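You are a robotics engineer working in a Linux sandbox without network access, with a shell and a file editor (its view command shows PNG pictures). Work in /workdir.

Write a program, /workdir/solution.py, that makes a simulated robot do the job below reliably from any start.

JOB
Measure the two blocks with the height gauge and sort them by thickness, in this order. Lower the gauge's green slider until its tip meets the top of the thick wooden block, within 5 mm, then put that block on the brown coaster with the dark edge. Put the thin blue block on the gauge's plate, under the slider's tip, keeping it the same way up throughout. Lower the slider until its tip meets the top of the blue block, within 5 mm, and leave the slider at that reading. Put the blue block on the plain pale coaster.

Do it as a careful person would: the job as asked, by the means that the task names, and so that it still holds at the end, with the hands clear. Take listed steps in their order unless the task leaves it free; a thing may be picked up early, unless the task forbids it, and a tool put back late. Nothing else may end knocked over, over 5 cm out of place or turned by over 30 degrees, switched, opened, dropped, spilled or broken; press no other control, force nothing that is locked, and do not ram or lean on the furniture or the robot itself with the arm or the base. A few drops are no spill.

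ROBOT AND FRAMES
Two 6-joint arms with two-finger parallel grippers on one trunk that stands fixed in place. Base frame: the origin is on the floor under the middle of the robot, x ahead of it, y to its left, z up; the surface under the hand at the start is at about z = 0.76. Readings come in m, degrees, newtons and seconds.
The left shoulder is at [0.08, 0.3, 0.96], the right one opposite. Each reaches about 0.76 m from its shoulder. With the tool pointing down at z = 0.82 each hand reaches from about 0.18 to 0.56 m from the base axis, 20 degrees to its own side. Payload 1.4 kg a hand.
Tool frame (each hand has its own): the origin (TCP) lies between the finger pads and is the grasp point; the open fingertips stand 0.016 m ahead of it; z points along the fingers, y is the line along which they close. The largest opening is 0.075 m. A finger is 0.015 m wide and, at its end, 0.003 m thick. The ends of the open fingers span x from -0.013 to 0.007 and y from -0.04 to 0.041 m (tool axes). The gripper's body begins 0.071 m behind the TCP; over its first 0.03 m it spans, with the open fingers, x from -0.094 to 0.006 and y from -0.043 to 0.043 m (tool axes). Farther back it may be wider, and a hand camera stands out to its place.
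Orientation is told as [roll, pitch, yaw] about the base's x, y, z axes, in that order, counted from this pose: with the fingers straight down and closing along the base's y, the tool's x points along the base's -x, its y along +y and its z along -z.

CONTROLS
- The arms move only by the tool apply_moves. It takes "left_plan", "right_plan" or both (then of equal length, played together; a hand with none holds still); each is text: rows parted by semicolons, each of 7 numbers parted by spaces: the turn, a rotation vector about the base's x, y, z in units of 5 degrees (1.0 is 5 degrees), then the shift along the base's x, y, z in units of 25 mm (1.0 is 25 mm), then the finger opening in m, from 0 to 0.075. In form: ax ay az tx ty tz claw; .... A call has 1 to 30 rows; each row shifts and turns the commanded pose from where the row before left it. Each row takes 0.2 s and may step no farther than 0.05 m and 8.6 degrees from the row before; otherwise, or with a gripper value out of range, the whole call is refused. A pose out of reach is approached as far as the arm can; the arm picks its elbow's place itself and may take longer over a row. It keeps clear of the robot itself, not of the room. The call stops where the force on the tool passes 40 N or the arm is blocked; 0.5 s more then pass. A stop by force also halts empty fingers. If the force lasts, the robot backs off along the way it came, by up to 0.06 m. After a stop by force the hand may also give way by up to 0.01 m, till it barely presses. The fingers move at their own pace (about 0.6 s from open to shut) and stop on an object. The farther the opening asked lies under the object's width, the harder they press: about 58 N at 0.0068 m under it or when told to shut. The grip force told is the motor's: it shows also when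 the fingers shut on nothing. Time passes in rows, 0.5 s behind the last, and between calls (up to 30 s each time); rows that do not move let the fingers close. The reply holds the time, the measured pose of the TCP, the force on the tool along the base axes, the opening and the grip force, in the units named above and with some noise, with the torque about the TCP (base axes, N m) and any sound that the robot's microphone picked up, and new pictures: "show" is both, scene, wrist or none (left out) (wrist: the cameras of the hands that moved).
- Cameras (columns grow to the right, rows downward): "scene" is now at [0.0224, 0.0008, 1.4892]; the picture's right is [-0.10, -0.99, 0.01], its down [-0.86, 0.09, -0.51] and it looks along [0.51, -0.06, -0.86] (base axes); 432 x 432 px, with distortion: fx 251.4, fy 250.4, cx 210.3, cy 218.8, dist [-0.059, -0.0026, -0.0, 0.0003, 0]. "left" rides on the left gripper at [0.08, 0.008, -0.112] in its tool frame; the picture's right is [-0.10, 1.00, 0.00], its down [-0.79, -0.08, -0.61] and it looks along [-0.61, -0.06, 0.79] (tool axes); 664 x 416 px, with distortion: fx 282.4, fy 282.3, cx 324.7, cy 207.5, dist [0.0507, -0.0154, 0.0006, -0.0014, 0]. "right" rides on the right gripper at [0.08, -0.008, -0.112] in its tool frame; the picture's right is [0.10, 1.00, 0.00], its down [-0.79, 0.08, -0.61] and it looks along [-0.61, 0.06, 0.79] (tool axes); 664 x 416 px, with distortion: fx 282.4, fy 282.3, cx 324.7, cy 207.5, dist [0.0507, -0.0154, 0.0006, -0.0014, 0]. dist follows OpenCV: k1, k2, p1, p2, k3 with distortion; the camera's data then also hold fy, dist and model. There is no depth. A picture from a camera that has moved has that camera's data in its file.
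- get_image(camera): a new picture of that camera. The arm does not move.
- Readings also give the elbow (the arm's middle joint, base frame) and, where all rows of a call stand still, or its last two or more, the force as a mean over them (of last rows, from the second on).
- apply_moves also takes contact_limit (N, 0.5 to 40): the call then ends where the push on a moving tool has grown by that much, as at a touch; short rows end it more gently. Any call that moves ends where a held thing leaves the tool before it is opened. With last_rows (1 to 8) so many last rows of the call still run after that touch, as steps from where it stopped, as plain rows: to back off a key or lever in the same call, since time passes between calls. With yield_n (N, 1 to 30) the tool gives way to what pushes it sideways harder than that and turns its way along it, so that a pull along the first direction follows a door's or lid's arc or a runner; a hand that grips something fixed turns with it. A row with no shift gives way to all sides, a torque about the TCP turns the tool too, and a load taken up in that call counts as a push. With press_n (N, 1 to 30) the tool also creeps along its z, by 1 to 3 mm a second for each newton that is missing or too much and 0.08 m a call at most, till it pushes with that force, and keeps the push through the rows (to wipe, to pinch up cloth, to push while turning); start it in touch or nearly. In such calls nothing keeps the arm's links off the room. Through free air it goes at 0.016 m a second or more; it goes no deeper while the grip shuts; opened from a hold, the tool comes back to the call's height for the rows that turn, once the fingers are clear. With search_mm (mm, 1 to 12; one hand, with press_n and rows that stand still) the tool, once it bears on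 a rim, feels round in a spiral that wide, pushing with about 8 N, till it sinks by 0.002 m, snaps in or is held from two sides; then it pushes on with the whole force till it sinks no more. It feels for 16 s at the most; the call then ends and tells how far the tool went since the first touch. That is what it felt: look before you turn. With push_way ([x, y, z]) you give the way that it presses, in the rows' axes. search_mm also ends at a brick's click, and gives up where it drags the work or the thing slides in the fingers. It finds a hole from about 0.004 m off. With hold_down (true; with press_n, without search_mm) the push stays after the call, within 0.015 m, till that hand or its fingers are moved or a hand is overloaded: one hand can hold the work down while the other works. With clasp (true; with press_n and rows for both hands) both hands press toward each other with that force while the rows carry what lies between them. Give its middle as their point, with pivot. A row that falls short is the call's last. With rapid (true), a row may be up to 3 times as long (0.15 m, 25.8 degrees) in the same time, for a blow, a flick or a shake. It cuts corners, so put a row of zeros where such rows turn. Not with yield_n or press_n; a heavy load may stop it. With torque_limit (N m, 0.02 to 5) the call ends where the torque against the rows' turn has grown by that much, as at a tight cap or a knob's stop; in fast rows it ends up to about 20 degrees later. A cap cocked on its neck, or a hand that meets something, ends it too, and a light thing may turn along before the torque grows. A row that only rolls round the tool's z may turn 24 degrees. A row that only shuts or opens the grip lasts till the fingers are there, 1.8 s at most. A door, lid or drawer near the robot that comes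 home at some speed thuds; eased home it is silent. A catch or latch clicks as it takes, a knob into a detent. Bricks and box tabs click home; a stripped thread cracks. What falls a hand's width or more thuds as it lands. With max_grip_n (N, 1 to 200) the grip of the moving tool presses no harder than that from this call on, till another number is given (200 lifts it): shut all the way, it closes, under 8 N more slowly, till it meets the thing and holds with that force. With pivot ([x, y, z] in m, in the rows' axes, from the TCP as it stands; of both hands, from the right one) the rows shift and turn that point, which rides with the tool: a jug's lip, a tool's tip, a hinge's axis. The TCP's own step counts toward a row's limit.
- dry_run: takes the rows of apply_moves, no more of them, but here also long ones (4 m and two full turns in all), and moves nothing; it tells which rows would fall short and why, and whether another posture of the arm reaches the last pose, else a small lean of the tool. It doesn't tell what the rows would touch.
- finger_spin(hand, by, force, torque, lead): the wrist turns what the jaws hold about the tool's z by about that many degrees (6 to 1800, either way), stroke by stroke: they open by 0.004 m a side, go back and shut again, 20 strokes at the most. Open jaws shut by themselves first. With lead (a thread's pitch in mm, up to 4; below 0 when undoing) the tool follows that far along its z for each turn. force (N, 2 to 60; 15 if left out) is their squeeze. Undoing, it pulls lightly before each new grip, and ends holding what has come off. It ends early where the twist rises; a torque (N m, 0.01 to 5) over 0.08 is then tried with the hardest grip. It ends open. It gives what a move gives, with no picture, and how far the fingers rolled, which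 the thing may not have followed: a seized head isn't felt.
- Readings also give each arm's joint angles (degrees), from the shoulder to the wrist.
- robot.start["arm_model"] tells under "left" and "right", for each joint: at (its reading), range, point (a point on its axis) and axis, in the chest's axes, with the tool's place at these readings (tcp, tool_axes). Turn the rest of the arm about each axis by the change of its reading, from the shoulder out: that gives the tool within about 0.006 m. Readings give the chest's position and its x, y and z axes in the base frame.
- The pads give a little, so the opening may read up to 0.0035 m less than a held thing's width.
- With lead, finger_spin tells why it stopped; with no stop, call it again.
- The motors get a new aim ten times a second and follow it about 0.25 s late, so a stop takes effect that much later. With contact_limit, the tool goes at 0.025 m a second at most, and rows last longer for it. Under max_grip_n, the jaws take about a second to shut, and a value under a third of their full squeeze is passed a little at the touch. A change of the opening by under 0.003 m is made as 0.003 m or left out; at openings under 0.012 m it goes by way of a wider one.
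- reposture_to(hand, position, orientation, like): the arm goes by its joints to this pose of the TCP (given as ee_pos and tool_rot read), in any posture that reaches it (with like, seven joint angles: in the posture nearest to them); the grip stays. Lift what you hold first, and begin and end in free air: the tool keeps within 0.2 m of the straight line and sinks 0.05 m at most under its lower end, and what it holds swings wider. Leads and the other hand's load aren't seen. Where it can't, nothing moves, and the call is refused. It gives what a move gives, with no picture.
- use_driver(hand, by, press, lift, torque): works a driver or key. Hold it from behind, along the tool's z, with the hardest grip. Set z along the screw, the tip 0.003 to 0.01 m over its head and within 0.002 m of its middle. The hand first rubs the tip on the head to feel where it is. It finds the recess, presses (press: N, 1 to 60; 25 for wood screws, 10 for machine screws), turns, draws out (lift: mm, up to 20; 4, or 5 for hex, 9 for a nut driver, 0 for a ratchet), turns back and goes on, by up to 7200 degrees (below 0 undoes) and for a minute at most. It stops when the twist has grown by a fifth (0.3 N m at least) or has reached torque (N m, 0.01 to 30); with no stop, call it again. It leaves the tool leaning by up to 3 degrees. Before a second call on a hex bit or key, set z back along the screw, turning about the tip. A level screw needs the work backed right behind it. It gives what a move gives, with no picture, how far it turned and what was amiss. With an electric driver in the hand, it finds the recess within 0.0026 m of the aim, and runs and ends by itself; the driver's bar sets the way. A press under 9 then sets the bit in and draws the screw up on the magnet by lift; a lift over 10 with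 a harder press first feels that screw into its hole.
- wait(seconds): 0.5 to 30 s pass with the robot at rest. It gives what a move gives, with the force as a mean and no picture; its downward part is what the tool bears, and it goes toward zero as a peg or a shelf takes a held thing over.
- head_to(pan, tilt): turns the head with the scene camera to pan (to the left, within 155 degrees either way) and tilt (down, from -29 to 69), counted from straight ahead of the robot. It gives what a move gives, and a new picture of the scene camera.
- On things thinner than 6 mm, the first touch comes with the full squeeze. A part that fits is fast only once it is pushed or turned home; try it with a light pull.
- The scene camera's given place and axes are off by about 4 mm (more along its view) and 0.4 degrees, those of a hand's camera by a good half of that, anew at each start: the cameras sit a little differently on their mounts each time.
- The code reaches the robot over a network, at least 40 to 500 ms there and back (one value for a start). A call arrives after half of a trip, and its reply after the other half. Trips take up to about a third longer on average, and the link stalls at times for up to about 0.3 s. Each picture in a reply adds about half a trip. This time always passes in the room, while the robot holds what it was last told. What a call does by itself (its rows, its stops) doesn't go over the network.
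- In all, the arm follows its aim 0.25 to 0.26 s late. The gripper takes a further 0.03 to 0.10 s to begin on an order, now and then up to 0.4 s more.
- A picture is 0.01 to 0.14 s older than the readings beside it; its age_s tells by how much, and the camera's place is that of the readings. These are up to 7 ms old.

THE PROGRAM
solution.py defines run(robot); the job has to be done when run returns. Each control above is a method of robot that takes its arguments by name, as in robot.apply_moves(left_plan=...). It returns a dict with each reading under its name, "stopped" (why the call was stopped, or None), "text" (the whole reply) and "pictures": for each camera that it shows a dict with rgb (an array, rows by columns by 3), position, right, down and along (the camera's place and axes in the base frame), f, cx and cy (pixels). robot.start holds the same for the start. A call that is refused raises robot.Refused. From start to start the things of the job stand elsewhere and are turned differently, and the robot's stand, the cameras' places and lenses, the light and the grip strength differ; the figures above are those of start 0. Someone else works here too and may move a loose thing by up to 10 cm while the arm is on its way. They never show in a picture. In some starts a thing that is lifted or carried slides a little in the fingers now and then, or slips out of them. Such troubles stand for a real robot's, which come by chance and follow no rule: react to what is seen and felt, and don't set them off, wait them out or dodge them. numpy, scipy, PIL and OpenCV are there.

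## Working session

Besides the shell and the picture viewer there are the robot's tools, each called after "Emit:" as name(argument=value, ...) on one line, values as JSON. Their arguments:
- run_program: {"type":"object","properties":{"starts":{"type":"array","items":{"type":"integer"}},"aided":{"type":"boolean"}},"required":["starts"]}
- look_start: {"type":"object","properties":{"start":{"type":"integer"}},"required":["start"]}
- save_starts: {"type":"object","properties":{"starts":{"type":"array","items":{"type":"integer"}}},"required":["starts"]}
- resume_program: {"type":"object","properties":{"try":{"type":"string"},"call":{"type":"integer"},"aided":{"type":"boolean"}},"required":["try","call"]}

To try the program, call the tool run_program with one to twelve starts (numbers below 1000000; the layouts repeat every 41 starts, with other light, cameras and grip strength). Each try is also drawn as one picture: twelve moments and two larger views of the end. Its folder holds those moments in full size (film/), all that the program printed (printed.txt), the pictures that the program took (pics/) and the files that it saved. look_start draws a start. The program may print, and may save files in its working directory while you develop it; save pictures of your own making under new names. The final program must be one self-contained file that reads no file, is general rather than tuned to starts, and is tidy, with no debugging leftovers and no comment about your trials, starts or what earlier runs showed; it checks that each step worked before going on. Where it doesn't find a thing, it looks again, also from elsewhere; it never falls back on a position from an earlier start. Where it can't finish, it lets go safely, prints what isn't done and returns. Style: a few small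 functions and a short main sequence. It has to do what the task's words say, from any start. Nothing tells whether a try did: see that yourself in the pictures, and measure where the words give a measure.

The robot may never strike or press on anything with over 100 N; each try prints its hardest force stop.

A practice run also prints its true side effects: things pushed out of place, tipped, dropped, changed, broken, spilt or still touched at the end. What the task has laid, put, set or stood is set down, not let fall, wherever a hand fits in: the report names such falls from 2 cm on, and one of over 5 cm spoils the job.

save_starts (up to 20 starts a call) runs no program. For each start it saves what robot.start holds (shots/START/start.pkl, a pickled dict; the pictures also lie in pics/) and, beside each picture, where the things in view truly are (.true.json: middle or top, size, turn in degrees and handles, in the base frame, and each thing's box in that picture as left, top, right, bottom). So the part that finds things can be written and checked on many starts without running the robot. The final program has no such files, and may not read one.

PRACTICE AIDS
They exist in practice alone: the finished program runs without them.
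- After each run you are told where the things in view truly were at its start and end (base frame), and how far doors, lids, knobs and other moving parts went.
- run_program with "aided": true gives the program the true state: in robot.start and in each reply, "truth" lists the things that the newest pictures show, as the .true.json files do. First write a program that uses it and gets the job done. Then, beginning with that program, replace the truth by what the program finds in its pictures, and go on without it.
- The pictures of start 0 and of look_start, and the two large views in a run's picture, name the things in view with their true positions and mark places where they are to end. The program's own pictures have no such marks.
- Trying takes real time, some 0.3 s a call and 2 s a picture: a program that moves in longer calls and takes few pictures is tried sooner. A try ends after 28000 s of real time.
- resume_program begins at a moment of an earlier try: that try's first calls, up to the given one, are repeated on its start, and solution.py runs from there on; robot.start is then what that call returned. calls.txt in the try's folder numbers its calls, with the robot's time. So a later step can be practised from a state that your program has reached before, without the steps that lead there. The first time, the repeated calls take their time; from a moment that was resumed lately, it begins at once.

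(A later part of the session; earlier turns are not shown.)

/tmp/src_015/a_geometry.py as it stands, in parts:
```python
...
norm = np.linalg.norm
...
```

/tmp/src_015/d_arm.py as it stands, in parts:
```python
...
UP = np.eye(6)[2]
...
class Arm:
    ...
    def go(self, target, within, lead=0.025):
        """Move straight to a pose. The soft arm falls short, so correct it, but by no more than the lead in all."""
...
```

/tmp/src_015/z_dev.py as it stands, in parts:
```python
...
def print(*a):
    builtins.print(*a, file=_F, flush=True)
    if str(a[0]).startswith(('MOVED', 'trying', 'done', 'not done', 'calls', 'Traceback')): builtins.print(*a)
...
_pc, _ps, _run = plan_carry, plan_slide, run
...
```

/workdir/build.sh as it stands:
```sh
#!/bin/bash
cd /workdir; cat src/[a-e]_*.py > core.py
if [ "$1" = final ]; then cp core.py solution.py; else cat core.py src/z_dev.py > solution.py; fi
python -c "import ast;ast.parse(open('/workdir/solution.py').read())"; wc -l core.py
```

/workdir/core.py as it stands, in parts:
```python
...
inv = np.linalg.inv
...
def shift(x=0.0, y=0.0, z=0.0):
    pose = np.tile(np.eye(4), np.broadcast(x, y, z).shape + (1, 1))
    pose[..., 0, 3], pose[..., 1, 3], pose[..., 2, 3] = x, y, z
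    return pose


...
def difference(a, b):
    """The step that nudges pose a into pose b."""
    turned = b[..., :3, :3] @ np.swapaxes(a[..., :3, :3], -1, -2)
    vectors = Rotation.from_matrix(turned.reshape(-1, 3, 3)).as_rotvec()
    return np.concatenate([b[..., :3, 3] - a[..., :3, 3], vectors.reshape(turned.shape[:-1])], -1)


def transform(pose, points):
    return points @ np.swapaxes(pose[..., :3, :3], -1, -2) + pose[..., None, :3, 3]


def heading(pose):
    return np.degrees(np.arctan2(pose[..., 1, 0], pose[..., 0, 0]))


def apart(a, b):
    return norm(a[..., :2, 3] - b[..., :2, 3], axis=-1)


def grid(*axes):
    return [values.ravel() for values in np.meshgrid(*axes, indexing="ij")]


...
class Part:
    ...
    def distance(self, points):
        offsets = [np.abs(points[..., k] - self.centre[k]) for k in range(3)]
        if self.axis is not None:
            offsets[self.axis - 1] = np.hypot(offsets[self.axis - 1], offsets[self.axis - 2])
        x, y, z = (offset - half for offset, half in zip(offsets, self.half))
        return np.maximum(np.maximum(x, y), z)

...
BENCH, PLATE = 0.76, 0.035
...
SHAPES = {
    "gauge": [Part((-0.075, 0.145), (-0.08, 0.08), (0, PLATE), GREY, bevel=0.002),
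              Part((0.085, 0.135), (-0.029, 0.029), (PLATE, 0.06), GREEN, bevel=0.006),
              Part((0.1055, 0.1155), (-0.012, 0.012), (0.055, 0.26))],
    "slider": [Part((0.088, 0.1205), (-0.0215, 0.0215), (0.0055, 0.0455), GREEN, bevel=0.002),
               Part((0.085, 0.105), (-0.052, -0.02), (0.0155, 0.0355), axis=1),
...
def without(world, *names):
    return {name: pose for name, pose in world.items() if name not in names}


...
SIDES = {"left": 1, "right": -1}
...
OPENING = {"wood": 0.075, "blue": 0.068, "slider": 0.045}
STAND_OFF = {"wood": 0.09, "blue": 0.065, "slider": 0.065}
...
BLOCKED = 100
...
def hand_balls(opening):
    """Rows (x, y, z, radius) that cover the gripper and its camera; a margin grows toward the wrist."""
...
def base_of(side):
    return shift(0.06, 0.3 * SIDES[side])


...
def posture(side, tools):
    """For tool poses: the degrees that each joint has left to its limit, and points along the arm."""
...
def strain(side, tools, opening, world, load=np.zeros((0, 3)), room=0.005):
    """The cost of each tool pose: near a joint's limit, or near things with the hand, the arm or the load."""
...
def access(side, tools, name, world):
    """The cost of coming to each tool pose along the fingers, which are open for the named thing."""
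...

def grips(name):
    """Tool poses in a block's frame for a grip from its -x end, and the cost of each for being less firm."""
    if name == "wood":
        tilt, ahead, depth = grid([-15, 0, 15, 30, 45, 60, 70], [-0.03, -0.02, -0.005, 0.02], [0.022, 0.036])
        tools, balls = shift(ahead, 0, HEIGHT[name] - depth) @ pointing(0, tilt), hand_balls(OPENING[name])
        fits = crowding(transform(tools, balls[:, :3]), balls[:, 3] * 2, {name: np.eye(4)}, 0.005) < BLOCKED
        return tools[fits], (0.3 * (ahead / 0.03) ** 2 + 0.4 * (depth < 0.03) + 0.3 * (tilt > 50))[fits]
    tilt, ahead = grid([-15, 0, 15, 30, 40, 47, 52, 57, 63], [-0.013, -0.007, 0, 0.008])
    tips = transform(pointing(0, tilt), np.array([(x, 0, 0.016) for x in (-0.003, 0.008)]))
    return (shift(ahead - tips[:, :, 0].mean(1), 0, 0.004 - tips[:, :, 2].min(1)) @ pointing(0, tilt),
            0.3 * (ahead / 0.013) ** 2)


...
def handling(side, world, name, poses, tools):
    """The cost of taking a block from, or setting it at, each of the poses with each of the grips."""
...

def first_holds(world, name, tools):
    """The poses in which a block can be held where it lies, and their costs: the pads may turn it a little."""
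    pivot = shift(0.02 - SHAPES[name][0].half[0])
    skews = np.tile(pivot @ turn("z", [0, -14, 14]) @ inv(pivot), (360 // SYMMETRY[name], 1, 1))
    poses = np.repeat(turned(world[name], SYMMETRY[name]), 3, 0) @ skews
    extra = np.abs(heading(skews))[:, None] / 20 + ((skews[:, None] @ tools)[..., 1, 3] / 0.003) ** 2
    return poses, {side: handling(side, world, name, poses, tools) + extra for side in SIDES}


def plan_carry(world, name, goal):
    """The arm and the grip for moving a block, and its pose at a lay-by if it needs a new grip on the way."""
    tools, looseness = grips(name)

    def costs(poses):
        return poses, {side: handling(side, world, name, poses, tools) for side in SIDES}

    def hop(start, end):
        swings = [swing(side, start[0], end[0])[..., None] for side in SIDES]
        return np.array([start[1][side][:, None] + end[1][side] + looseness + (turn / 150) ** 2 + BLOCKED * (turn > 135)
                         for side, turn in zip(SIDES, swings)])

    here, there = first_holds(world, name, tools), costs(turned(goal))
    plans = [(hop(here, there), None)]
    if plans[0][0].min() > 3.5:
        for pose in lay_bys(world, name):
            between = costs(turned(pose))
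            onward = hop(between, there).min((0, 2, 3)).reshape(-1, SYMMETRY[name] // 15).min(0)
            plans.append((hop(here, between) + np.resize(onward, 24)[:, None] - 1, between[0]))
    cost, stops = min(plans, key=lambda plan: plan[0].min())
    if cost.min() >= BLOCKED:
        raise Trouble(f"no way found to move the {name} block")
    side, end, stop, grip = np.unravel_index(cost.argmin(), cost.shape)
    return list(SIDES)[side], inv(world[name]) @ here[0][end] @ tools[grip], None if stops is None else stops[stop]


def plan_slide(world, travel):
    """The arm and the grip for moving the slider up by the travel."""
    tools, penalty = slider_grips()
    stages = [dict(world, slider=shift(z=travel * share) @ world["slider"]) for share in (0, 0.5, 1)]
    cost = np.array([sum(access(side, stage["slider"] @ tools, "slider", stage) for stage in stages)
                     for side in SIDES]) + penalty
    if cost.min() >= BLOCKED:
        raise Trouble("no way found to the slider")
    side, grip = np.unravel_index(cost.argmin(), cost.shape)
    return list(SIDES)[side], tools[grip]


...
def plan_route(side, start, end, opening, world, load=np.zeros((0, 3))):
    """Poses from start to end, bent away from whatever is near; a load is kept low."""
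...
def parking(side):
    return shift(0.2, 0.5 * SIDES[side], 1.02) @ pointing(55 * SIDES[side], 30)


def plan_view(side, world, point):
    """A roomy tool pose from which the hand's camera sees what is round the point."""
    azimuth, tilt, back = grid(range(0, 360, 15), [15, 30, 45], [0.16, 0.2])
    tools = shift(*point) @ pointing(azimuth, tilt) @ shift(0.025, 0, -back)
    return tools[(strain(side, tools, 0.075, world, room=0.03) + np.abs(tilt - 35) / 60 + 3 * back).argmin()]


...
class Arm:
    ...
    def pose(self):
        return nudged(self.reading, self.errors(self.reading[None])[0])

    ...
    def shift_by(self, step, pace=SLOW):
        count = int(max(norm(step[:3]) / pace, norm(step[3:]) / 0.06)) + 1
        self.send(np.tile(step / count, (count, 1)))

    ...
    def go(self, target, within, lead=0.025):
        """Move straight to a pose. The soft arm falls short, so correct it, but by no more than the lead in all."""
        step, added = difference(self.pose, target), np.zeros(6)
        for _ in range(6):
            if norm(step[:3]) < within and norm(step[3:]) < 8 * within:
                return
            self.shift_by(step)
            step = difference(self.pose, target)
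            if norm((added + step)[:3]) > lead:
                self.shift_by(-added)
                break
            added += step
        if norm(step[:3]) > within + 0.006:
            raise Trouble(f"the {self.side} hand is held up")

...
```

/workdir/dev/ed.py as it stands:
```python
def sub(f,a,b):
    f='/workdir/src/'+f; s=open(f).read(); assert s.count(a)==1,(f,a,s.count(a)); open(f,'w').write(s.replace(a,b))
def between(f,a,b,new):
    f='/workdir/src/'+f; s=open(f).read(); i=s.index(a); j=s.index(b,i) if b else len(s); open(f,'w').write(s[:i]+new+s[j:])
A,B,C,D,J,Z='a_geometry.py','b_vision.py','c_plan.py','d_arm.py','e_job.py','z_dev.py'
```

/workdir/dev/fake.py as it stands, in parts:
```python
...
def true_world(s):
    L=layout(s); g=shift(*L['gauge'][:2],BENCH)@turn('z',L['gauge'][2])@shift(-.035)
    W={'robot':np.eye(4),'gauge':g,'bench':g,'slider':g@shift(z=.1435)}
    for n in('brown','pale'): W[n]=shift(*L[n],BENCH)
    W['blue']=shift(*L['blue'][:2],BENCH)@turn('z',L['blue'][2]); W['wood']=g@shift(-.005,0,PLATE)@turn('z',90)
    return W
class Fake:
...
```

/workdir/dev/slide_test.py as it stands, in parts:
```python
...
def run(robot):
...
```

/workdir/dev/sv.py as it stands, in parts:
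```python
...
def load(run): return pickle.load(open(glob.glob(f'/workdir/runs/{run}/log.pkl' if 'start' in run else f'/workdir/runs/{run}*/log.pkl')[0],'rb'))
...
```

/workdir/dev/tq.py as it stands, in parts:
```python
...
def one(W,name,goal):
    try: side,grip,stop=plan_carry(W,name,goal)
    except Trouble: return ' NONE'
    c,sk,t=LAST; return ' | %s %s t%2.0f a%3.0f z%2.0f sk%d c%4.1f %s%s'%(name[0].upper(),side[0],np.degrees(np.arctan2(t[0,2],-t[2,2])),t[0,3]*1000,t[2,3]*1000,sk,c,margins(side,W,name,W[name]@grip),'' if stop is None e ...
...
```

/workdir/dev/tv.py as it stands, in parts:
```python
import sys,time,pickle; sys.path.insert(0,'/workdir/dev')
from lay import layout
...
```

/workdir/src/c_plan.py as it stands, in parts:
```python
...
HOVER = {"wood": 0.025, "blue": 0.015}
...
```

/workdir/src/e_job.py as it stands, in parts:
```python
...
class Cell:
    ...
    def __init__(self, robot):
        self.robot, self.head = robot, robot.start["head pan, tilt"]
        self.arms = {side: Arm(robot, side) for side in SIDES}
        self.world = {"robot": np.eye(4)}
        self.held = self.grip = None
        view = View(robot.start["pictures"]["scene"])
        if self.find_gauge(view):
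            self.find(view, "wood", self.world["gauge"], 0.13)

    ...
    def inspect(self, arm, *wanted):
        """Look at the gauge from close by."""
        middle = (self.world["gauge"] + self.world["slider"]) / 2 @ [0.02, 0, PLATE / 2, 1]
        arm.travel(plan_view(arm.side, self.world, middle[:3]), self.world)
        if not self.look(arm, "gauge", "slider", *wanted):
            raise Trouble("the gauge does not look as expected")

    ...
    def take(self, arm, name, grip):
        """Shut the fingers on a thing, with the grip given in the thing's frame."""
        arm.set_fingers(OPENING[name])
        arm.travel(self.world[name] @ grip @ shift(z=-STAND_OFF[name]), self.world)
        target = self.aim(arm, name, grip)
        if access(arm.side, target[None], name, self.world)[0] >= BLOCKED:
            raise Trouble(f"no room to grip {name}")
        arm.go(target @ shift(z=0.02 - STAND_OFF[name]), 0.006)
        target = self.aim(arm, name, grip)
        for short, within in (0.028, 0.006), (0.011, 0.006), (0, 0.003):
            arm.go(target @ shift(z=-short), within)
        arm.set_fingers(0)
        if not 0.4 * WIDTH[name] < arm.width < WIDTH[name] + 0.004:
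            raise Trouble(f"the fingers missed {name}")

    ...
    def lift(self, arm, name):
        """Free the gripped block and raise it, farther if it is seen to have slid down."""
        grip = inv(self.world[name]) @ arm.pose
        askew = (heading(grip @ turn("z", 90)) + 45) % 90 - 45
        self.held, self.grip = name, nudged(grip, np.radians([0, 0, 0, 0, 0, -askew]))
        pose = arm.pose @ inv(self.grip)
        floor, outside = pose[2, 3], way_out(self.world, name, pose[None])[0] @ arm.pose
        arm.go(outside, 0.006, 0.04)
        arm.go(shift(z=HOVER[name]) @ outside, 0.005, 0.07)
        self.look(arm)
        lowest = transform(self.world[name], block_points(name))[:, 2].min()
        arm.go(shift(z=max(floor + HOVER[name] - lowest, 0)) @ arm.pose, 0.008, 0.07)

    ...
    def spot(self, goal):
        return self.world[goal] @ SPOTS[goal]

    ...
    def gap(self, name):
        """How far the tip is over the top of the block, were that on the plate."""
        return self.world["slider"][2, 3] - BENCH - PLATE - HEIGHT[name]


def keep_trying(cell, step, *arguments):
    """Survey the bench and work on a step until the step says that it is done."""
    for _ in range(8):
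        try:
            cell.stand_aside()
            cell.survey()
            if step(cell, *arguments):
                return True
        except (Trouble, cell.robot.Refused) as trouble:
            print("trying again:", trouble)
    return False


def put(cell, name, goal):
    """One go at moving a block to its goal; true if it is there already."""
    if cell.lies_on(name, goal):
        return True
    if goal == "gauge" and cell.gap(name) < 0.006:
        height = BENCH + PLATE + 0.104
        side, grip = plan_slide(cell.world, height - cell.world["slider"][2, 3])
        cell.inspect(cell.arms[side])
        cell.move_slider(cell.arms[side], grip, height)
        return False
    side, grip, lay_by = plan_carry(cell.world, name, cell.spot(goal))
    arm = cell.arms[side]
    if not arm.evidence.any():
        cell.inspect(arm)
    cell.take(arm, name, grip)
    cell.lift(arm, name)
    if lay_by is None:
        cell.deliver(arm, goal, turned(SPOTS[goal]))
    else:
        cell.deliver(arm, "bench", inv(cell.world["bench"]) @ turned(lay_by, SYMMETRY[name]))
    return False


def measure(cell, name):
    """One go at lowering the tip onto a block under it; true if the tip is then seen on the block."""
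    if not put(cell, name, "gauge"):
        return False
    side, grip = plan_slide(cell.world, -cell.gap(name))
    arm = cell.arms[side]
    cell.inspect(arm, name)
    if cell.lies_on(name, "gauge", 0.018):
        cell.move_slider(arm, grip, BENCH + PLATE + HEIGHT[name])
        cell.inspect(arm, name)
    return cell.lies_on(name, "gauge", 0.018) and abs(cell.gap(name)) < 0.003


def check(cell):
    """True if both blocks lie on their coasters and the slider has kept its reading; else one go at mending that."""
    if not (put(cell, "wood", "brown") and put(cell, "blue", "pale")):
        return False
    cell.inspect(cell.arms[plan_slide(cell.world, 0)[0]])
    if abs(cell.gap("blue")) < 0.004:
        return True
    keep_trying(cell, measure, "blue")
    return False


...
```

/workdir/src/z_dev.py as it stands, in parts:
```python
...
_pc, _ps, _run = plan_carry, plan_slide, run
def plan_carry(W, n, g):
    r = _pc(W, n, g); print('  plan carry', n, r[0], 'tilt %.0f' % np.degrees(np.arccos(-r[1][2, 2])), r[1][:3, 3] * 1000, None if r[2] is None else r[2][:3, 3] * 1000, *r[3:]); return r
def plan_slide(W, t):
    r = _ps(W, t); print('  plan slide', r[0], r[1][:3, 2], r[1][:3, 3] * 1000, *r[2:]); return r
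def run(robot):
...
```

```bash
cd /workdir; python - <<'E'
import sys; sys.path.insert(0,'/workdir/dev')
from ed import *
sub(J,'''        arm.go(outside, 0.006, 0.04)
        arm.go(shift(z=HOVER''','''        if name == "wood":
            arm.shift_by(0.014 * UP)  # With its whole weight on the plate it would tilt and jam under the tip.
        arm.go(outside, 0.006, 0.04)
        arm.go(shift(z=HOVER''')
sub(D,'''                self.shift_by(-added)
                break
            added += step
        if norm(step[:3]) > within + 0.006:''','''                self.shift_by(-added)
                break
            added += step
        if norm(difference(self.pose, target)[:3]) > within + 0.006:''')
E
grep -v "was; done" /tmp/f1.txt | cut -c1-260; sort -k6 -n /tmp/f1.txt | cut -c1-120 | head -12; cat dev/lay.py; sed -n 1,60p dev/tv.py | grep -n "def true_world" -A12
```

```text
FAIL 6:61306 picks 2 gap 7 slider3@32 46s | moved blue to 44 -112; ! blue is no longer where it was; ! no way found to move the blue block; ! no way found to move the blue block; ! no way found to move the blue block; ! no way found to move the blue block; ! n
ok   27:67879 picks 5 gap -5 gauge0@95 28s | moved blue to 41 -185; ! blue is no longer where it was; done
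ok   11:63298 picks 5 gap -4 gauge0@96 34s | moved blue to -13 -196; ! blue is no longer where it was; done
ok   11:74695 picks 5 gap -4 gauge0@103 41s | moved blue to 29 -168; ! blue is no longer where it was; done
ok   17:65286 picks 5 gap -4 gauge0@97 32s | moved blue to -8 -196; ! blue is no longer where it was; done
ok   34:69569 picks 5 gap -4 gauge0@99 26s | moved blue to -24 -174; ! blue is no longer where it was; done
ok   13:63964 picks 5 gap -1 gauge0@61 37s | moved blue to 22 -125; ! blue is no longer where it was; done
ok   9:73944 picks 5 gap -1 bench0@45 36s | moved blue to 38 -341; ! blue is no longer where it was; done
ok   10:62906 picks 5 gap 1 wood0@63 39s | moved blue to -11 -229; ! blue is no longer where it was; done
ok   18:65606 picks 5 gap 1 bench0@46 21s | moved blue to -68 -186; ! blue is no longer where it was; done
ok   38:70858 picks 5 gap 1 slider2@68 32s | moved blue to -51 -200; ! blue is no longer where it was; done
ok   7:61764 picks 5 gap 1 slider1@94 36s | moved blue to -7 -170; ! blue is no longer where it was; done
ok   14:75896 picks 5 gap 2 bench0@48 39s | moved blue to -77 -143; ! blue is no longer where it was; done
import sys; sys.path.insert(0,'/workdir')
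import os; os.chdir('/workdir')
from tab import *
def layout(s):
    if s==40:
        L=layout(6); L['blue']=(0.361,-0.084,20); L['brown']=(0.41,-0.211); L['pale']=(0.25,-0.281); return L
    T=truth(s); w=T['wood block']; a=np.radians(w['yaw']+90); U=np.array([np.cos(a),np.sin(a)])
    g=np.array(w['centre'][:2])+.04*U
    b=T['printed mounting block']
    return dict(gauge=(g[0],g[1],w['yaw']+90),wood=(*w['centre'][:2],w['yaw']+90),blue=(*b['centre'][:2],b['yaw']),brown=tuple(T['coaster']['centre'][:2]),pale=tuple(T['birch coaster blank']['centre'][:2]) if 'birch coaster blank' in T else None)
if __name__=='__main__':
    for s in range(41):
        L=layout(s); g=np.array(L['gauge'][:2]); a=np.radians(L['gauge'][2]); M=np.array([[np.cos(a),np.sin(a)],[-np.sin(a),np.cos(a)]])
        f=lambda p:'(%6.3f %6.3f)'%tuple(M@(np.array(p[:2])-g)) if p else 'none'
        r=lambda p:'%.2f/%.2f'%(np.hypot(p[0]-.06,p[1]+.3),np.hypot(p[0]-.06,p[1]-.3)) if p else ''
        print('%2d g (%.3f %6.3f %4d) %s | blue %s %4d %s | brown %s %s | pale %s %s'%(s,*L['gauge'],r(L['wood']),f(L['blue']),(L['blue'][2]-L['gauge'][2]+45)%90-45,r(L['blue']),f(L['brown']),r(L['brown']),f(L['pale']),r(L['pale'])))
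5:def true_world(s):
6-    L=layout(s); g=shift(*L['gauge'][:2],BENCH)@turn('z',L['gauge'][2])@shift(-.035)
7-    W={'robot':np.eye(4),'gauge':g,'bench':g,'slider':g@shift(z=.1435)}
8-    for n in('brown','pale'): W[n]=shift(*L[n],BENCH)
9-    W['blue']=shift(*L['blue'][:2],BENCH)@turn('z',L['blue'][2]); W['wood']=g@shift(-.005,0,PLATE)@turn('z',90)
10-    return W
11-FLAT=np.array([.005,.005,0,0,0,.1])
12-if __name__=='__main__':
13-  for s in map(int,sys.argv[1:]) if sys.argv[1:] else range(40):
14-    st=pickle.load(open(f'/workdir/shots/{s}/start.pkl','rb')); v=View(st['pictures']['scene']); T=true_world(s); W={'robot':np.eye(4)}; t=time.time(); out=''
15-    for n in('gauge','brown','pale','blue','wood'):
16-        near,rad=(shift(.45,0,BENCH),.55) if n=='gauge' else (W['gauge'],.55) if n!='wood' else (W['gauge']@shift(0,0,PLATE)@turn('z',90),.12)
17-        W[n]=search(v,W,n,near,rad); refine(v,W,{n:FLAT})
```

```bash
cd /workdir; ./build.sh; cat > dev/fk2.py <<'E'
import sys; a=sys.argv[1:]; sys.argv=['x']; __name__='m'
exec(open('/workdir/dev/fake.py').read())
s,seed=map(int,a[1].split(':')); rng=np.random.default_rng(seed); R=Fake(s,seed,a[0]); np.set_printoptions(precision=1,suppress=True)
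def wrap(cls,n):
    old=getattr(cls,n)
    def new(*x,**k):
        n0=R.n; w0=R.worst
        try: return old(*x,**k)
        finally: builtins.print(n0,R.n,n,[y for y in x if isinstance(y,str)], 'WORST %.0f %s'%(R.worst[0]*1000,R.worst[1]) if R.worst!=w0 else '')
    setattr(cls,n,new)
for n in 'take lift deliver let_go move_slider'.split(): wrap(Cell,n)
for n in 'travel press_down'.split(): wrap(Arm,n)
_p=plan_carry
def plan_carry(W,n,*g):
    pickle.dump((W,n,g),open('/tmp/pc_%d.pkl'%R.n,'wb'))
    r=_p(W,n,*g); t=inv(W['gauge'])@W[n]@r[1]; builtins.print(R.n,'plan',n,r[0],'z',t[:3,2],'at',t[:3,3]*1000,None if r[2] is None else (inv(W['gauge'])@r[2])[:3,3]*1000); return r
run(R); builtins.print(R.log)
E
python dev/fk2.py blue 11:63298 2>&1 | tail -42
```

```text
1033 core.py
32 35 lift ['wood'] WORST 5 slider3@34
35 36 travel [] 
36 45 press_down [] 
45 50 let_go ['wood'] 
35 50 deliver ['brown'] 
50 51 travel [] 
51 plan blue left z [ 0.6  0.5 -0.6] at [ -49.6 -144.5   20.2] None
51 52 travel [] 
53 54 travel [] 
52 54 take ['blue'] 
trying again: blue is no longer where it was
54 55 travel [] 
55 plan blue left z [ 0.7  0.4 -0.6] at [ -29.  -207.1   20.2] None
56 57 travel [] 
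55 63 take ['blue'] 
63 64 lift ['blue'] 
64 65 travel [] 
65 72 press_down [] 
72 76 let_go ['blue'] 
64 76 deliver ['gauge'] 
76 77 travel [] 
77 78 travel [] 
79 80 travel [] 
78 85 take ['slider'] 
86 94 press_down [] WORST 3 gauge1@91
94 99 let_go ['slider'] WORST -5 gauge0@96
78 99 move_slider [] WORST -5 gauge0@96
99 100 travel [] 
100 101 travel [] 
101 plan blue left z [ 0.8  0.  -0.6] at [-17.8   3.6  55.2] None
102 103 travel [] 
101 108 take ['blue'] 
108 110 lift ['blue'] 
110 111 travel [] 
111 118 press_down [] 
118 122 let_go ['blue'] 
110 122 deliver ['pale'] 
122 124 travel [] 
124 125 travel [] 
125 126 travel [] 
done
['moved blue to -13 -196']
```

```bash
cd /workdir; python dev/fk2.py blue 6:61306 2>&1 | tail -12 | cut -c1-300; ls /tmp/pc_*
```

```text
51 53 take ['blue'] 
trying again: blue is no longer where it was
53 54 travel [] 
trying again: no way found to move the blue block
trying again: no way found to move the blue block
trying again: no way found to move the blue block
trying again: no way found to move the blue block
trying again: no way found to move the blue block
trying again: no way found to move the blue block
trying again: no way found to move the blue block
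not done: measure the blue block; put the blue block on the pale coaster; see that the blocks and the slider have stayed in place
['moved blue to 44 -112']
/tmp/pc_101.pkl
/tmp/pc_24.pkl
/tmp/pc_25.pkl
/tmp/pc_51.pkl
/tmp/pc_54.pkl
/tmp/pc_55.pkl
```

```bash
cd /workdir; cat > dev/why.py <<'E'
import sys,pickle; exec(open('/workdir/core.py').read()); np.set_printoptions(precision=1,suppress=True,linewidth=200)
W,n,g=pickle.load(open(sys.argv[1],'rb')); G=inv(W['gauge'])
for k in W: print(k,(G@W[k])[:3,3]*1000,'%.0f'%heading(G@W[k]))
tools,loose=grips(n); poses,c=first_holds(W,n,tools)
for side in SIDES:
    for i,p in enumerate(poses):
        j=c[side][i].argmin(); t=p@tools[j]; b=hand_balls(OPENING[n]); out=[]
        for back in (0,.3,.6,1):
            tt=t@shift(z=-back*STAND_OFF[n]); pts=transform(tt,b[:,:3]); sl=posture(side,tt[None])[0]
            best=min((float((part.distance(transform(inv(pp),pts))-b[:,3]).min()),m+str(q)) for m,pp in W.items() if m!=n for q,part in enumerate(SHAPES[m]))
            out.append('j%d %.0f %s %.0f'%(sl.argmin(),sl.min(),best[1],best[0]*1000))
        print(side,'%4.0f'%heading(G@p),'%6.1f'%c[side][i,j],'tilt %.0f'%np.degrees(np.arctan2(tools[j][0,2],-tools[j][2,2])),out)
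E
python dev/why.py /tmp/pc_54.pkl
```

```text
robot [-347.5 -403.8 -760. ] 45
gauge [0. 0. 0.] 0
bench [0. 0. 0.] 0
slider [  0.   0. 130.] 0
brown [  96.1 -193.4    0. ] 46
pale [  95.1 -349.1    0. ] 44
blue [  42.3 -114.1    0. ] -13
wood [ 100.  -189.7   10. ] 94
left  -13  217.3 tilt 15 ['j2 -11 wood0 -14', 'j2 -8 gauge0 -7', 'j2 -6 gauge0 7', 'j2 -5 slider1 8']
left  -27  263.4 tilt 30 ['j2 21 gauge0 -9', 'j2 24 gauge0 -4', 'j2 26 gauge0 3', 'j2 29 slider1 13']
left    1  195.7 tilt 15 ['j2 -9 wood0 -15', 'j2 -6 wood0 -6', 'j2 -4 slider1 3', 'j2 -3 slider1 1']
left   77  176.1 tilt 63 ['j2 -7 bench0 -20', 'j2 -15 wood0 -14', 'j2 -26 wood0 -7', 'j2 -28 wood0 0']
left   63  120.4 tilt 30 ['j2 -1 wood0 -13', 'j2 0 wood0 -13', 'j2 1 wood0 -7', 'j2 0 wood0 -2']
left   91  436.7 tilt 15 ['j2 -33 wood0 -3', 'j2 -34 wood0 -6', 'j2 -35 wood0 -5', 'j2 -36 wood0 -4']
left  167  587.9 tilt -15 ['j6 -48 gauge0 -15', 'j6 -48 gauge0 -9', 'j6 -48 gauge0 5', 'j6 -48 slider2 27']
left  153  427.0 tilt -15 ['j6 -32 gauge0 -18', 'j6 -32 gauge0 -11', 'j6 -31 gauge0 5', 'j6 -31 slider3 9']
left -179  754.2 tilt -15 ['j6 -65 gauge0 -9', 'j6 -65 gauge0 -4', 'j6 -65 gauge0 5', 'j6 -65 gauge0 30']
left -103  367.0 tilt -15 ['j2 -26 wood0 -17', 'j2 -27 wood0 -15', 'j2 -27 wood0 -11', 'j2 -28 wood0 -4']
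left -117  113.4 tilt -15 ['j6 -1 wood0 -14', 'j6 -0 wood0 -12', 'j6 0 wood0 -5', 'j6 1 wood0 1']
left  -89  437.1 tilt 0 ['j2 -33 wood0 -24', 'j2 -34 wood0 -24', 'j2 -35 wood0 -14', 'j2 -36 wood0 -3']
right  -13  109.7 tilt 57 ['j6 -0 gauge0 -16', 'j6 -3 gauge0 -12', 'j4 -9 gauge0 -10', 'j2 -26 gauge0 4']
right  -27  131.7 tilt 40 ['j6 -2 gauge0 -10', 'j6 -4 gauge0 -7', 'j2 -15 gauge0 -1', 'j2 -28 slider3 13']
right    1  118.2 tilt -15 ['j2 -1 wood0 -24', 'j2 -6 wood0 -22', 'j2 -16 wood0 -22', 'j2 -27 wood0 -17']
right   77  170.8 tilt 0 ['j2 -7 gauge0 -5', 'j2 -11 slider1 -0', 'j2 -19 slider1 0', 'j2 -26 slider1 -11']
right   63  150.1 tilt 52 ['j3 43 wood0 -7', 'j3 39 wood0 1', 'j3 36 wood0 9', 'j3 31 wood0 20']
right   91  122.5 tilt 15 ['j2 36 wood0 -3', 'j2 37 wood0 -6', 'j2 37 wood0 -5', 'j2 37 wood0 -4']
right  167  112.8 tilt 47 ['j6 -0 wood0 -28', 'j4 -3 wood0 -23', 'j2 -14 wood0 -23', 'j2 -27 wood0 -22']
right  153  157.9 tilt 0 ['j2 24 gauge0 -8', 'j2 22 gauge0 -2', 'j4 20 gauge0 8', 'j4 15 slider3 10']
right -179  136.3 tilt 30 ['j6 -3 wood0 -12', 'j6 -4 wood0 -14', 'j6 -5 wood0 -14', 'j2 -25 wood0 -14']
right -103  745.2 tilt -15 ['j6 -64 wood0 -17', 'j6 -64 wood0 -15', 'j6 -64 wood0 -11', 'j6 -64 wood0 -4']
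right -117  655.2 tilt -15 ['j6 -55 wood0 -10', 'j6 -55 wood0 -8', 'j6 -54 wood0 -3', 'j6 -54 wood0 5']
right  -89  576.6 tilt -15 ['j6 -47 wood0 -24', 'j6 -47 wood0 -23', 'j6 -46 wood0 -22', 'j6 -46 wood0 -13']
```

```bash
cd /workdir; cat > dev/moved.py <<'E'
import glob,pickle,numpy as np,re,os
np.set_printoptions(precision=0,suppress=True)
tot=0
for d in sorted(glob.glob('/workdir/runs/*_start*')):
    if not os.path.exists(d+'/log.pkl'): continue
    try: L=pickle.load(open(d+'/log.pkl','rb')); L=L['log'] if isinstance(L,dict) else L
    except Exception: continue
    T={}; tot+=1
    for i,e in enumerate(L):
        r=e[2]
        for x in r.get('truth') or []:
            n=x['name']
            if n in T and n in('printed mounting block','coaster','birch coaster blank','wood block'):
                dd=np.linalg.norm(np.subtract(x['centre'][:2],T[n]['centre'][:2]))
                far=min(np.linalg.norm(np.subtract(r[s+'_ee_pos'],x['centre'])) if r[s+'_gripper_width']<.05 else 1 for s in('left','right'))
                if dd>.025 and far>.07 and 'gauge plate' in T and abs(x['centre'][2]-T[n]['centre'][2])<.003:
                    g=T['gauge plate']; a=np.radians(g['yaw']+90); M=np.array([[np.cos(a),np.sin(a)],[-np.sin(a),np.cos(a)]]); gc=np.array(g.get('top',g.get('centre'))[:2])
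                    f=lambda p:M@(np.array(p['centre'][:2])-gc)*1000
                    print(d[14:],i,n[:7],f(T[n]),'->',f(x),'yaw',T[n]['yaw'],x['yaw'],'d %.0f'%(dd*1000),'brown',f(T['coaster']),'dist %.0f'%np.linalg.norm(f(T['coaster'])-f(x)))
            T[n]=x
print(tot)
E
python dev/moved.py
```

```text
Traceback (most recent call last):
  File "/workdir/dev/moved.py", line 10, in <module>
    r=e[2]
      ~^^^
IndexError: tuple index out of range
```

```bash
cd /workdir; sed -i 's/        r=e\[2\]/        r=e[-1]\n        if not isinstance(r,dict): continue/' dev/moved.py; python dev/moved.py
```

```text
Traceback (most recent call last):
  File "/workdir/dev/moved.py", line 16, in <module>
    far=min(np.linalg.norm(np.subtract(r[s+'_ee_pos'],x['centre'])) if r[s+'_gripper_width']<.05 else 1 for s in('left','right'))
  File "/workdir/dev/moved.py", line 16, in <genexpr>
    far=min(np.linalg.norm(np.subtract(r[s+'_ee_pos'],x['centre'])) if r[s+'_gripper_width']<.05 else 1 for s in('left','right'))
                                                                       ~^^^^^^^^^^^^^^^^^^^^
KeyError: 'left_gripper_width'
```

```bash
cd /workdir; sed -i "s/if not isinstance(r,dict): continue/if not isinstance(r,dict) or 'left_gripper_width' not in r or 'right_gripper_width' not in r: continue/" dev/moved.py; python dev/moved.py; grep -l MOVED runs/*/printed.txt | wc -l; ls runs | wc -l
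```

```text
009_start0 126 wood bl [  92. -170.] -> [ 118. -173.] yaw -163.0 -158.0 d 26 brown [  91. -170.] dist 27
009_start0 126 coaster [  91. -170.] -> [ 118. -175.] yaw 8.0 13.0 d 27 brown [  91. -170.] dist 27
010_start9 157 coaster [  48. -153.] -> [ 110. -157.] yaw -24.0 -35.0 d 62 brown [  48. -153.] dist 62
011_start1 64 printed [ -67. -152.] -> [ -32. -204.] yaw -155.0 -156.0 d 63 brown [  95. -190.] dist 127
011_start11 67 printed [ -35. -136.] -> [ -30. -197.] yaw 79.0 77.0 d 61 brown [ 116. -250.] dist 155
012_start18 170 wood bl [ 110. -295.] -> [ 109. -323.] yaw -148.0 -136.0 d 28 brown [ 110. -301.] dist 22
014_start25 72 printed [ -21. -213.] -> [ -36. -148.] yaw -132.0 -132.0 d 67 brown [  83. -196.] dist 128
014_start9 95 printed [ -60. -238.] -> [  25. -276.] yaw 60.0 60.0 d 93 brown [  47. -159.] dist 120
015_start28 71 printed [ -54. -150.] -> [ -49. -210.] yaw -107.0 -109.0 d 60 brown [  78. -152.] dist 140
016_start38 68 printed [ -23. -136.] -> [ -28. -165.] yaw 53.0 53.0 d 30 brown [ 100. -202.] dist 133
016_start38 69 printed [ -28. -165.] -> [ -39. -217.] yaw 53.0 53.0 d 53 brown [ 100. -202.] dist 139
016_start39 74 printed [ -60. -159.] -> [ -53. -250.] yaw 167.0 168.0 d 91 brown [  64. -168.] dist 142
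65
10
70
```

```bash
cd /workdir; cp -r src /tmp/src_020; python - <<'E'
import sys; sys.path.insert(0,'/workdir/dev')
from ed import *
sub(C,'''def grips(name):''','''def aversion(side, tools, setbacks):
    """A cost for tool poses like those at which the arm has had trouble, so that a retry goes another way."""
    alike = [(apart(tools, pose) < 0.12) & (tools[..., :3, 2] @ pose[:3, 2] > 0.9) for pose in setbacks[side]]
    return 0.3 * np.sum(alike, 0) ** 2


def grips(name):''')
sub(C,'def first_holds(world, name, tools):','def first_holds(world, name, tools, setbacks):')
sub(C,'''    return poses, {side: handling(side, world, name, poses, tools) + extra for side in SIDES}


def plan_carry(world, name, goal):''','''    return poses, {side: handling(side, world, name, poses, tools) + extra
                   + aversion(side, poses[:, None] @ tools, setbacks) for side in SIDES}


def plan_carry(world, name, goal, setbacks):''')
sub(C,'first_holds(world, name, tools), costs','first_holds(world, name, tools, setbacks), costs')
sub(C,'def plan_slide(world, travel):','def plan_slide(world, travel, setbacks):')
sub(C,'''for stage in stages)
                     for side in SIDES]) + penalty''','''for stage in stages)
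                     + aversion(side, world["slider"] @ tools, setbacks) for side in SIDES]) + penalty''')
sub(C,'def plan_view(side, world, point):','def plan_view(side, world, point, setbacks):')
sub(C,'''    return tools[(strain(side, tools, 0.075, world, room=0.03) + np.abs(tilt - 35) / 60 + 3 * back).argmin()]''',
'''    cost = strain(side, tools, 0.075, world, room=0.03) + aversion(side, tools, setbacks)
    return tools[(cost + np.abs(tilt - 35) / 60 + 3 * back).argmin()]''')
sub(J,'''        self.held = self.grip = None
''','''        self.held = self.grip = self.setbacks = None
''')
sub(J,'plan_view(arm.side, self.world, middle[:3])','plan_view(arm.side, self.world, middle[:3], self.setbacks)')
sub(J,'''        if access(arm.side, target[None], name, self.world)[0] >= BLOCKED:''','''        if access(arm.side, target[None], name, without(self.world, "robot"))[0] >= BLOCKED:''')
sub(J,'''    for _ in range(8):
        try:''','''    cell.setbacks = {side: [] for side in SIDES}
    for _ in range(8):
        try:''')
sub(J,'''            print("trying again:", trouble)
''','''            print("trying again:", trouble)
            for side, arm in cell.arms.items():
                cell.setbacks[side].append(arm.pose)
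''')
sub(J,'plan_slide(cell.world, height - cell.world["slider"][2, 3])','plan_slide(cell.world, height - cell.world["slider"][2, 3], cell.setbacks)')
sub(J,'plan_carry(cell.world, name, cell.spot(goal))','plan_carry(cell.world, name, cell.spot(goal), cell.setbacks)')
sub(J,'plan_slide(cell.world, -cell.gap(name))','plan_slide(cell.world, -cell.gap(name), cell.setbacks)')
sub(J,'plan_slide(cell.world, 0)[0]','plan_slide(cell.world, 0, cell.setbacks)[0]')
sub(Z,'''def plan_carry(W, n, g):
    r = _pc(W, n, g);''','''def plan_carry(W, n, g, sb):
    r = _pc(W, n, g, sb);''')
sub(Z,'''def plan_slide(W, t):
    r = _ps(W, t);''','''def plan_slide(W, t, sb):
    r = _ps(W, t, sb);''')
E
sed -i 's/plan_carry(W,name,goal)/plan_carry(W,name,goal,{"left":[],"right":[]})/' dev/tq.py; sed -i 's/first_holds(W,n,tools)/first_holds(W,n,tools,{"left":[],"right":[]})/' dev/why.py
./build.sh; python dev/fake.py blue 5 8; grep -c "" /tmp/f1.txt; grep -v "was; done" /tmp/f1.txt | cut -c1-200
```

```text
1044 core.py
ok   5:78606 picks 5 gap 4 slider1@95 46s | moved blue to -8 -157; ! blue is no longer where it was; done
ok   8:79065 picks 6 gap 3 slider3@141 60s | moved blue to -52 -211; ! blue is no longer where it was; LIMIT right j2; ! the right hand cannot reach there; LIMIT right j2; ! the right hand cannot reach there; done
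64
FAIL 6:61306 picks 2 gap 7 slider3@32 46s | moved blue to 44 -112; ! blue is no longer where it was; ! no way found to move the blue block; ! no way found to move the blue block; ! no way found to mov
```

```bash
cd /workdir; python dev/fk2.py blue 8:79065 2>&1 | sed -n 14,75p | cut -c1-200
```

```text
35 45 press_down [] 
45 50 let_go ['wood'] 
34 50 deliver ['brown'] 
50 51 travel [] 
51 plan blue left z [ 0.  0. -1.] at [ -29.9 -125.5   20. ] [   0. -360.    0.]
52 53 travel [] 
51 53 take ['blue'] 
trying again: blue is no longer where it was
53 54 travel [] 
54 plan blue right z [ 0.1  0.7 -0.7] at [ -52.6 -221.    20.8] [   0. -360.    0.]
54 56 travel [] 
trying again: the right hand cannot reach there
56 58 travel [] 
58 plan blue right z [ 0.   0.7 -0.7] at [ -50.3 -218.4   20.8] [   0. -360.    0.]
58 60 travel [] 
trying again: the right hand cannot reach there
60 62 travel [] 
62 plan blue left z [-0.  -0.5 -0.9] at [ -50.1 -208.7   21.9] [   0. -360.    0.]
63 65 travel [] 
62 71 take ['blue'] WORST 7 bench0@69
71 72 lift ['blue'] 
72 73 travel [] 
73 80 press_down [] 
80 84 let_go ['blue'] 
72 84 deliver ['bench'] 
84 85 travel [] 
85 plan blue left z [ 0.4 -0.7 -0.6] at [ -10.6 -344.    20.2] None
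86 87 travel [] 
85 92 take ['blue'] 
92 93 lift ['blue'] 
93 95 travel [] 
95 102 press_down [] 
102 106 let_go ['blue'] 
93 106 deliver ['gauge'] 
106 107 travel [] 
107 108 travel [] 
109 110 travel [] 
108 115 take ['slider'] 
116 124 press_down [] WORST 6 gauge1@119
124 129 let_go ['slider'] 
108 129 move_slider [] WORST 6 gauge1@119
129 130 travel [] 
130 131 travel [] 
131 plan blue left z [ 0.4 -0.3 -0.9] at [-4.6  0.5 56.9] None
132 133 travel [] 
131 140 take ['blue'] 
140 142 lift ['blue'] WORST 3 slider3@141
142 144 travel [] 
144 151 press_down [] 
151 155 let_go ['blue'] 
142 155 deliver ['pale'] 
155 156 travel [] 
156 157 travel [] 
157 158 travel [] 
done
['moved blue to -52 -211', 'LIMIT right j2', 'LIMIT right j2']
```

```bash
cd /workdir; cat > /tmp/dbg.py <<'E'
import pickle; exec(open('/workdir/core.py').read()); np.set_printoptions(precision=1,suppress=True,linewidth=200)
W,n,g=pickle.load(open('/tmp/pc_54.pkl','rb')); side,grip,stop=plan_carry(W,n,*g); print(side,W['gauge'][:3,3]*1000,W['blue'][:3,3]*1000)
t=W[n]@grip; print(posture(side,np.array([t,t@shift(z=-.065)]))[0].T)
for k in range(3):
    P=plan_route(side,parking(side),t@shift(z=-.065),.068,W); print(posture(side,P)[0].min(0)[::2]); print(posture(side,P)[0].argmin(0)[::2])
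E
python /tmp/dbg.py; python - <<'E'
import pickle
s=pickle.load(open('/workdir/shots/0/start.pkl','rb')); print([ (j['at'],j['range']) for j in s['arm_model']['right']['joints']] if 'joints' in s['arm_model']['right'] else s['arm_model']['right'])
E
```

```text
right [399.1 398.4 760. ] [347.3 187.3 760. ]
[[ 85.9 135.3  50.6  82.4  82.9  52.5  89.3]
 [ 89.1 122.6  62.   71.   84.8  50.4  86.7]]
[27.9 30.7 33.5 36.2 38.9 41.6 44.3 46.9 49.4 50.2 50.1 50.1 50.2 50.5 50.8 51.3 51.9 52.6 53.4 54.3 55.3 56.5 56.9 56.  55.1 54.3 53.4 52.5 51.7 50.8]
[4 4 4 4 4 4 4 4 4 3 3 3 3 3 3 3 3 3 3 3 3 3 5 5 5 5 5 5 5 5]
[27.9 30.7 33.5 36.2 38.9 41.6 44.3 46.9 49.4 50.2 50.1 50.1 50.2 50.5 50.8 51.3 51.9 52.6 53.4 54.3 55.3 56.5 56.9 56.  55.1 54.3 53.4 52.5 51.7 50.8]
[4 4 4 4 4 4 4 4 4 3 3 3 3 3 3 3 3 3 3 3 3 3 5 5 5 5 5 5 5 5]
[27.9 30.7 33.5 36.2 38.9 41.6 44.3 46.9 49.4 50.2 50.1 50.1 50.2 50.5 50.8 51.3 51.9 52.6 53.4 54.3 55.3 56.5 56.9 56.  55.1 54.3 53.4 52.5 51.7 50.8]
[4 4 4 4 4 4 4 4 4 3 3 3 3 3 3 3 3 3 3 3 3 3 5 5 5 5 5 5 5 5]
{'at': [0.32, -51.62, 0.0, 164.11, 28.23, 90.46, -15.74], 'range': [[-148.0, 173.0], [-88.0, 118.0], [0.0, 0.0], [2.0, 175.0], [-88.0, 88.0], [2.0, 178.0], [-118.0, 118.0]], 'point': [[0.0595, -0.3046, -0.0426], [0.0795, -0.3047, -0.0017], [0.0795, -0.3047, -0.0017], [-0.1275, -0.3068, 0.1621], [0.1218, -0.3052, 0.124], [0.1993, -0.3046, 0.0918], [0.1911, -0.3046, 0.0395]], 'axis': [[-0.0006, -0.0056, 1.0], [-0.0057, 1.0, 0.0056], [0.0, 0.0, 0.0], [-0.0057, 1.0, 0.0056], [-0.0057, 1.0, 0.0056], [-0.7737, -0.0008, -0.6336], [0.6336, -0.0001, -0.7737]], 'slides': [False, False, False, False, False, False, False], 'tcp': [0.2413, -0.3166, -0.0887], 'tool_axes': [[-0.7445, -0.272, -0.6097], [-0.2104, 0.9623, -0.1725], [0.6336, -0.0001, -0.7737]]}
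```

```bash
cd /workdir; python - <<'E'
import sys; sys.path.insert(0,'/workdir/dev')
from ed import *
sub(C,'grid(range(0, 360, 15), [15, 30, 45], [0.16, 0.2])','grid(range(0, 360, 15), [15, 30, 45, 60], [0.16, 0.2, 0.26, 0.33])')
E
./build.sh; cat > /tmp/dbg.py <<'E'
import sys; sys.argv=['x']; __name__='m'; exec(open('/workdir/dev/fake.py').read()); np.set_printoptions(precision=1,suppress=True,linewidth=200)
for s in range(41):
    W=true_world(s); o='%2d'%s
    for side in SIDES:
        m=((W['gauge']+W['slider'])/2@[.02,0,PLATE/2,1])[:3]; t=plan_view(side,W,m,{side:[]})
        o+=' | %s d %.2f cost %5.1f tilt %.0f back %.0f'%(side,apart(W['gauge'],base_of(side)),strain(side,t[None],.075,W,room=.03)[0],np.degrees(np.arccos(-t[2,2])),norm(t[:3,3]-m)*1000)
    builtins.print(o)
E
python /tmp/dbg.py
```

```text
1044 core.py
 0 | left d 0.49 cost   0.2 tilt 45 back 261 | right d 0.57 cost   0.2 tilt 45 back 261
 1 | left d 0.60 cost   0.1 tilt 45 back 261 | right d 0.64 cost   0.2 tilt 45 back 261
 2 | left d 0.60 cost   0.1 tilt 45 back 261 | right d 0.64 cost   0.2 tilt 45 back 261
 3 | left d 0.60 cost   0.1 tilt 45 back 261 | right d 0.64 cost   0.2 tilt 45 back 261
 4 | left d 0.52 cost   0.2 tilt 45 back 261 | right d 0.53 cost   0.2 tilt 45 back 261
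 5 | left d 0.57 cost   0.1 tilt 45 back 261 | right d 0.54 cost   0.2 tilt 45 back 261
 6 | left d 0.53 cost   0.2 tilt 45 back 261 | right d 0.58 cost   0.2 tilt 45 back 261
 7 | left d 0.53 cost   0.2 tilt 45 back 261 | right d 0.58 cost   0.2 tilt 45 back 261
 8 | left d 0.35 cost   0.5 tilt 30 back 261 | right d 0.78 cost   0.2 tilt 60 back 261
 9 | left d 0.66 cost   0.2 tilt 45 back 261 | right d 0.70 cost   0.2 tilt 45 back 261
10 | left d 0.53 cost   0.2 tilt 45 back 261 | right d 0.58 cost   0.2 tilt 45 back 261
11 | left d 0.60 cost   0.1 tilt 45 back 261 | right d 0.64 cost   0.2 tilt 45 back 261
12 | left d 0.58 cost   0.1 tilt 45 back 261 | right d 0.59 cost   0.2 tilt 45 back 261
13 | left d 0.57 cost   0.1 tilt 45 back 261 | right d 0.54 cost   0.2 tilt 45 back 261
14 | left d 0.50 cost   0.4 tilt 45 back 202 | right d 0.70 cost   0.3 tilt 45 back 261
15 | left d 0.53 cost   0.2 tilt 45 back 261 | right d 0.58 cost   0.2 tilt 45 back 261
16 | left d 0.53 cost   0.2 tilt 45 back 261 | right d 0.58 cost   0.2 tilt 45 back 261
17 | left d 0.66 cost   0.2 tilt 45 back 261 | right d 0.70 cost   0.2 tilt 45 back 261
18 | left d 0.66 cost   0.2 tilt 45 back 261 | right d 0.70 cost   0.2 tilt 45 back 261
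19 | left d 0.60 cost   0.1 tilt 45 back 261 | right d 0.64 cost   0.2 tilt 45 back 261
20 | left d 0.44 cost   0.3 tilt 30 back 261 | right d 0.70 cost   0.3 tilt 45 back 261
21 | left d 0.60 cost   0.1 tilt 45 back 261 | right d 0.64 cost   0.2 tilt 45 back 261
22 | left d 0.55 cost   0.2 tilt 45 back 261 | right d 0.63 cost   0.2 tilt 45 back 261
23 | left d 0.53 cost   0.2 tilt 45 back 261 | right d 0.58 cost   0.2 tilt 45 back 261
24 | left d 0.53 cost   0.2 tilt 45 back 261 | right d 0.58 cost   0.2 tilt 45 back 261
25 | left d 0.57 cost   0.1 tilt 45 back 261 | right d 0.54 cost   0.2 tilt 45 back 261
26 | left d 0.58 cost   0.1 tilt 45 back 261 | right d 0.59 cost   0.2 tilt 45 back 261
27 | left d 0.60 cost   0.1 tilt 45 back 261 | right d 0.64 cost   0.2 tilt 45 back 261
28 | left d 0.58 cost   0.1 tilt 45 back 261 | right d 0.59 cost   0.2 tilt 45 back 261
29 | left d 0.58 cost   0.1 tilt 45 back 261 | right d 0.59 cost   0.2 tilt 45 back 261
30 | left d 0.55 cost   0.2 tilt 45 back 261 | right d 0.63 cost   0.2 tilt 45 back 261
31 | left d 0.53 cost   0.2 tilt 45 back 261 | right d 0.58 cost   0.2 tilt 45 back 261
32 | left d 0.58 cost   0.1 tilt 45 back 261 | right d 0.59 cost   0.2 tilt 45 back 261
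33 | left d 0.58 cost   0.1 tilt 45 back 261 | right d 0.59 cost   0.2 tilt 45 back 261
34 | left d 0.66 cost   0.2 tilt 45 back 261 | right d 0.70 cost   0.2 tilt 45 back 261
35 | left d 0.50 cost   0.2 tilt 45 back 261 | right d 0.70 cost   0.3 tilt 45 back 261
36 | left d 0.53 cost   0.2 tilt 45 back 261 | right d 0.58 cost   0.2 tilt 45 back 261
37 | left d 0.53 cost   0.2 tilt 45 back 261 | right d 0.58 cost   0.2 tilt 45 back 261
38 | left d 0.52 cost   0.2 tilt 45 back 261 | right d 0.53 cost   0.2 tilt 45 back 261
39 | left d 0.53 cost   0.2 tilt 45 back 261 | right d 0.58 cost   0.2 tilt 45 back 261
40 | left d 0.53 cost   0.2 tilt 45 back 261 | right d 0.58 cost   0.2 tilt 45 back 261
```

```bash
cd /workdir; python - <<'E'
import sys; sys.path.insert(0,'/workdir/dev')
from ed import *
sub(C,'[0.16, 0.2, 0.26, 0.33])','[0.16, 0.2, 0.26])')
sub(C,'+ 3 * back).argmin()]','+ 3 * back + (back > 0.2)).argmin()]')
E
./build.sh; python /tmp/dbg.py | awk '{$1="";print}' | sort | uniq -c
```

```text
1044 core.py
      1  | left d 0.35 cost 0.8 tilt 30 back 202 | right d 0.78 cost 0.5 tilt 60 back 202
      1  | left d 0.44 cost 0.5 tilt 30 back 202 | right d 0.70 cost 0.6 tilt 45 back 202
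      1  | left d 0.49 cost 0.4 tilt 45 back 202 | right d 0.57 cost 0.5 tilt 45 back 202
      2  | left d 0.50 cost 0.4 tilt 45 back 202 | right d 0.70 cost 0.6 tilt 45 back 202
      2  | left d 0.52 cost 0.4 tilt 45 back 202 | right d 0.53 cost 0.5 tilt 45 back 202
      8  | left d 0.53 cost 0.3 tilt 45 back 202 | right d 0.58 cost 0.5 tilt 45 back 202
      4  | left d 0.53 cost 0.4 tilt 45 back 202 | right d 0.58 cost 0.5 tilt 45 back 202
      2  | left d 0.55 cost 0.3 tilt 45 back 202 | right d 0.63 cost 0.5 tilt 45 back 202
      3  | left d 0.57 cost 0.3 tilt 45 back 202 | right d 0.54 cost 0.5 tilt 45 back 202
      6  | left d 0.58 cost 0.3 tilt 45 back 202 | right d 0.59 cost 0.5 tilt 45 back 202
      7  | left d 0.60 cost 0.3 tilt 45 back 202 | right d 0.64 cost 0.5 tilt 45 back 202
      4  | left d 0.66 cost 0.4 tilt 45 back 202 | right d 0.70 cost 0.6 tilt 45 back 202
```

```bash
cd /workdir; pkill -f dev/fake.py; grep -c "" /tmp/f1.txt; grep -v "was; done" /tmp/f1.txt | cut -c1-200; ./build.sh
```

```text
68
FAIL 6:61306 picks 2 gap 7 slider3@32 46s | moved blue to 44 -112; ! blue is no longer where it was; ! no way found to move the blue block; ! no way found to move the blue block; ! no way found to mov
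1044 core.py
```

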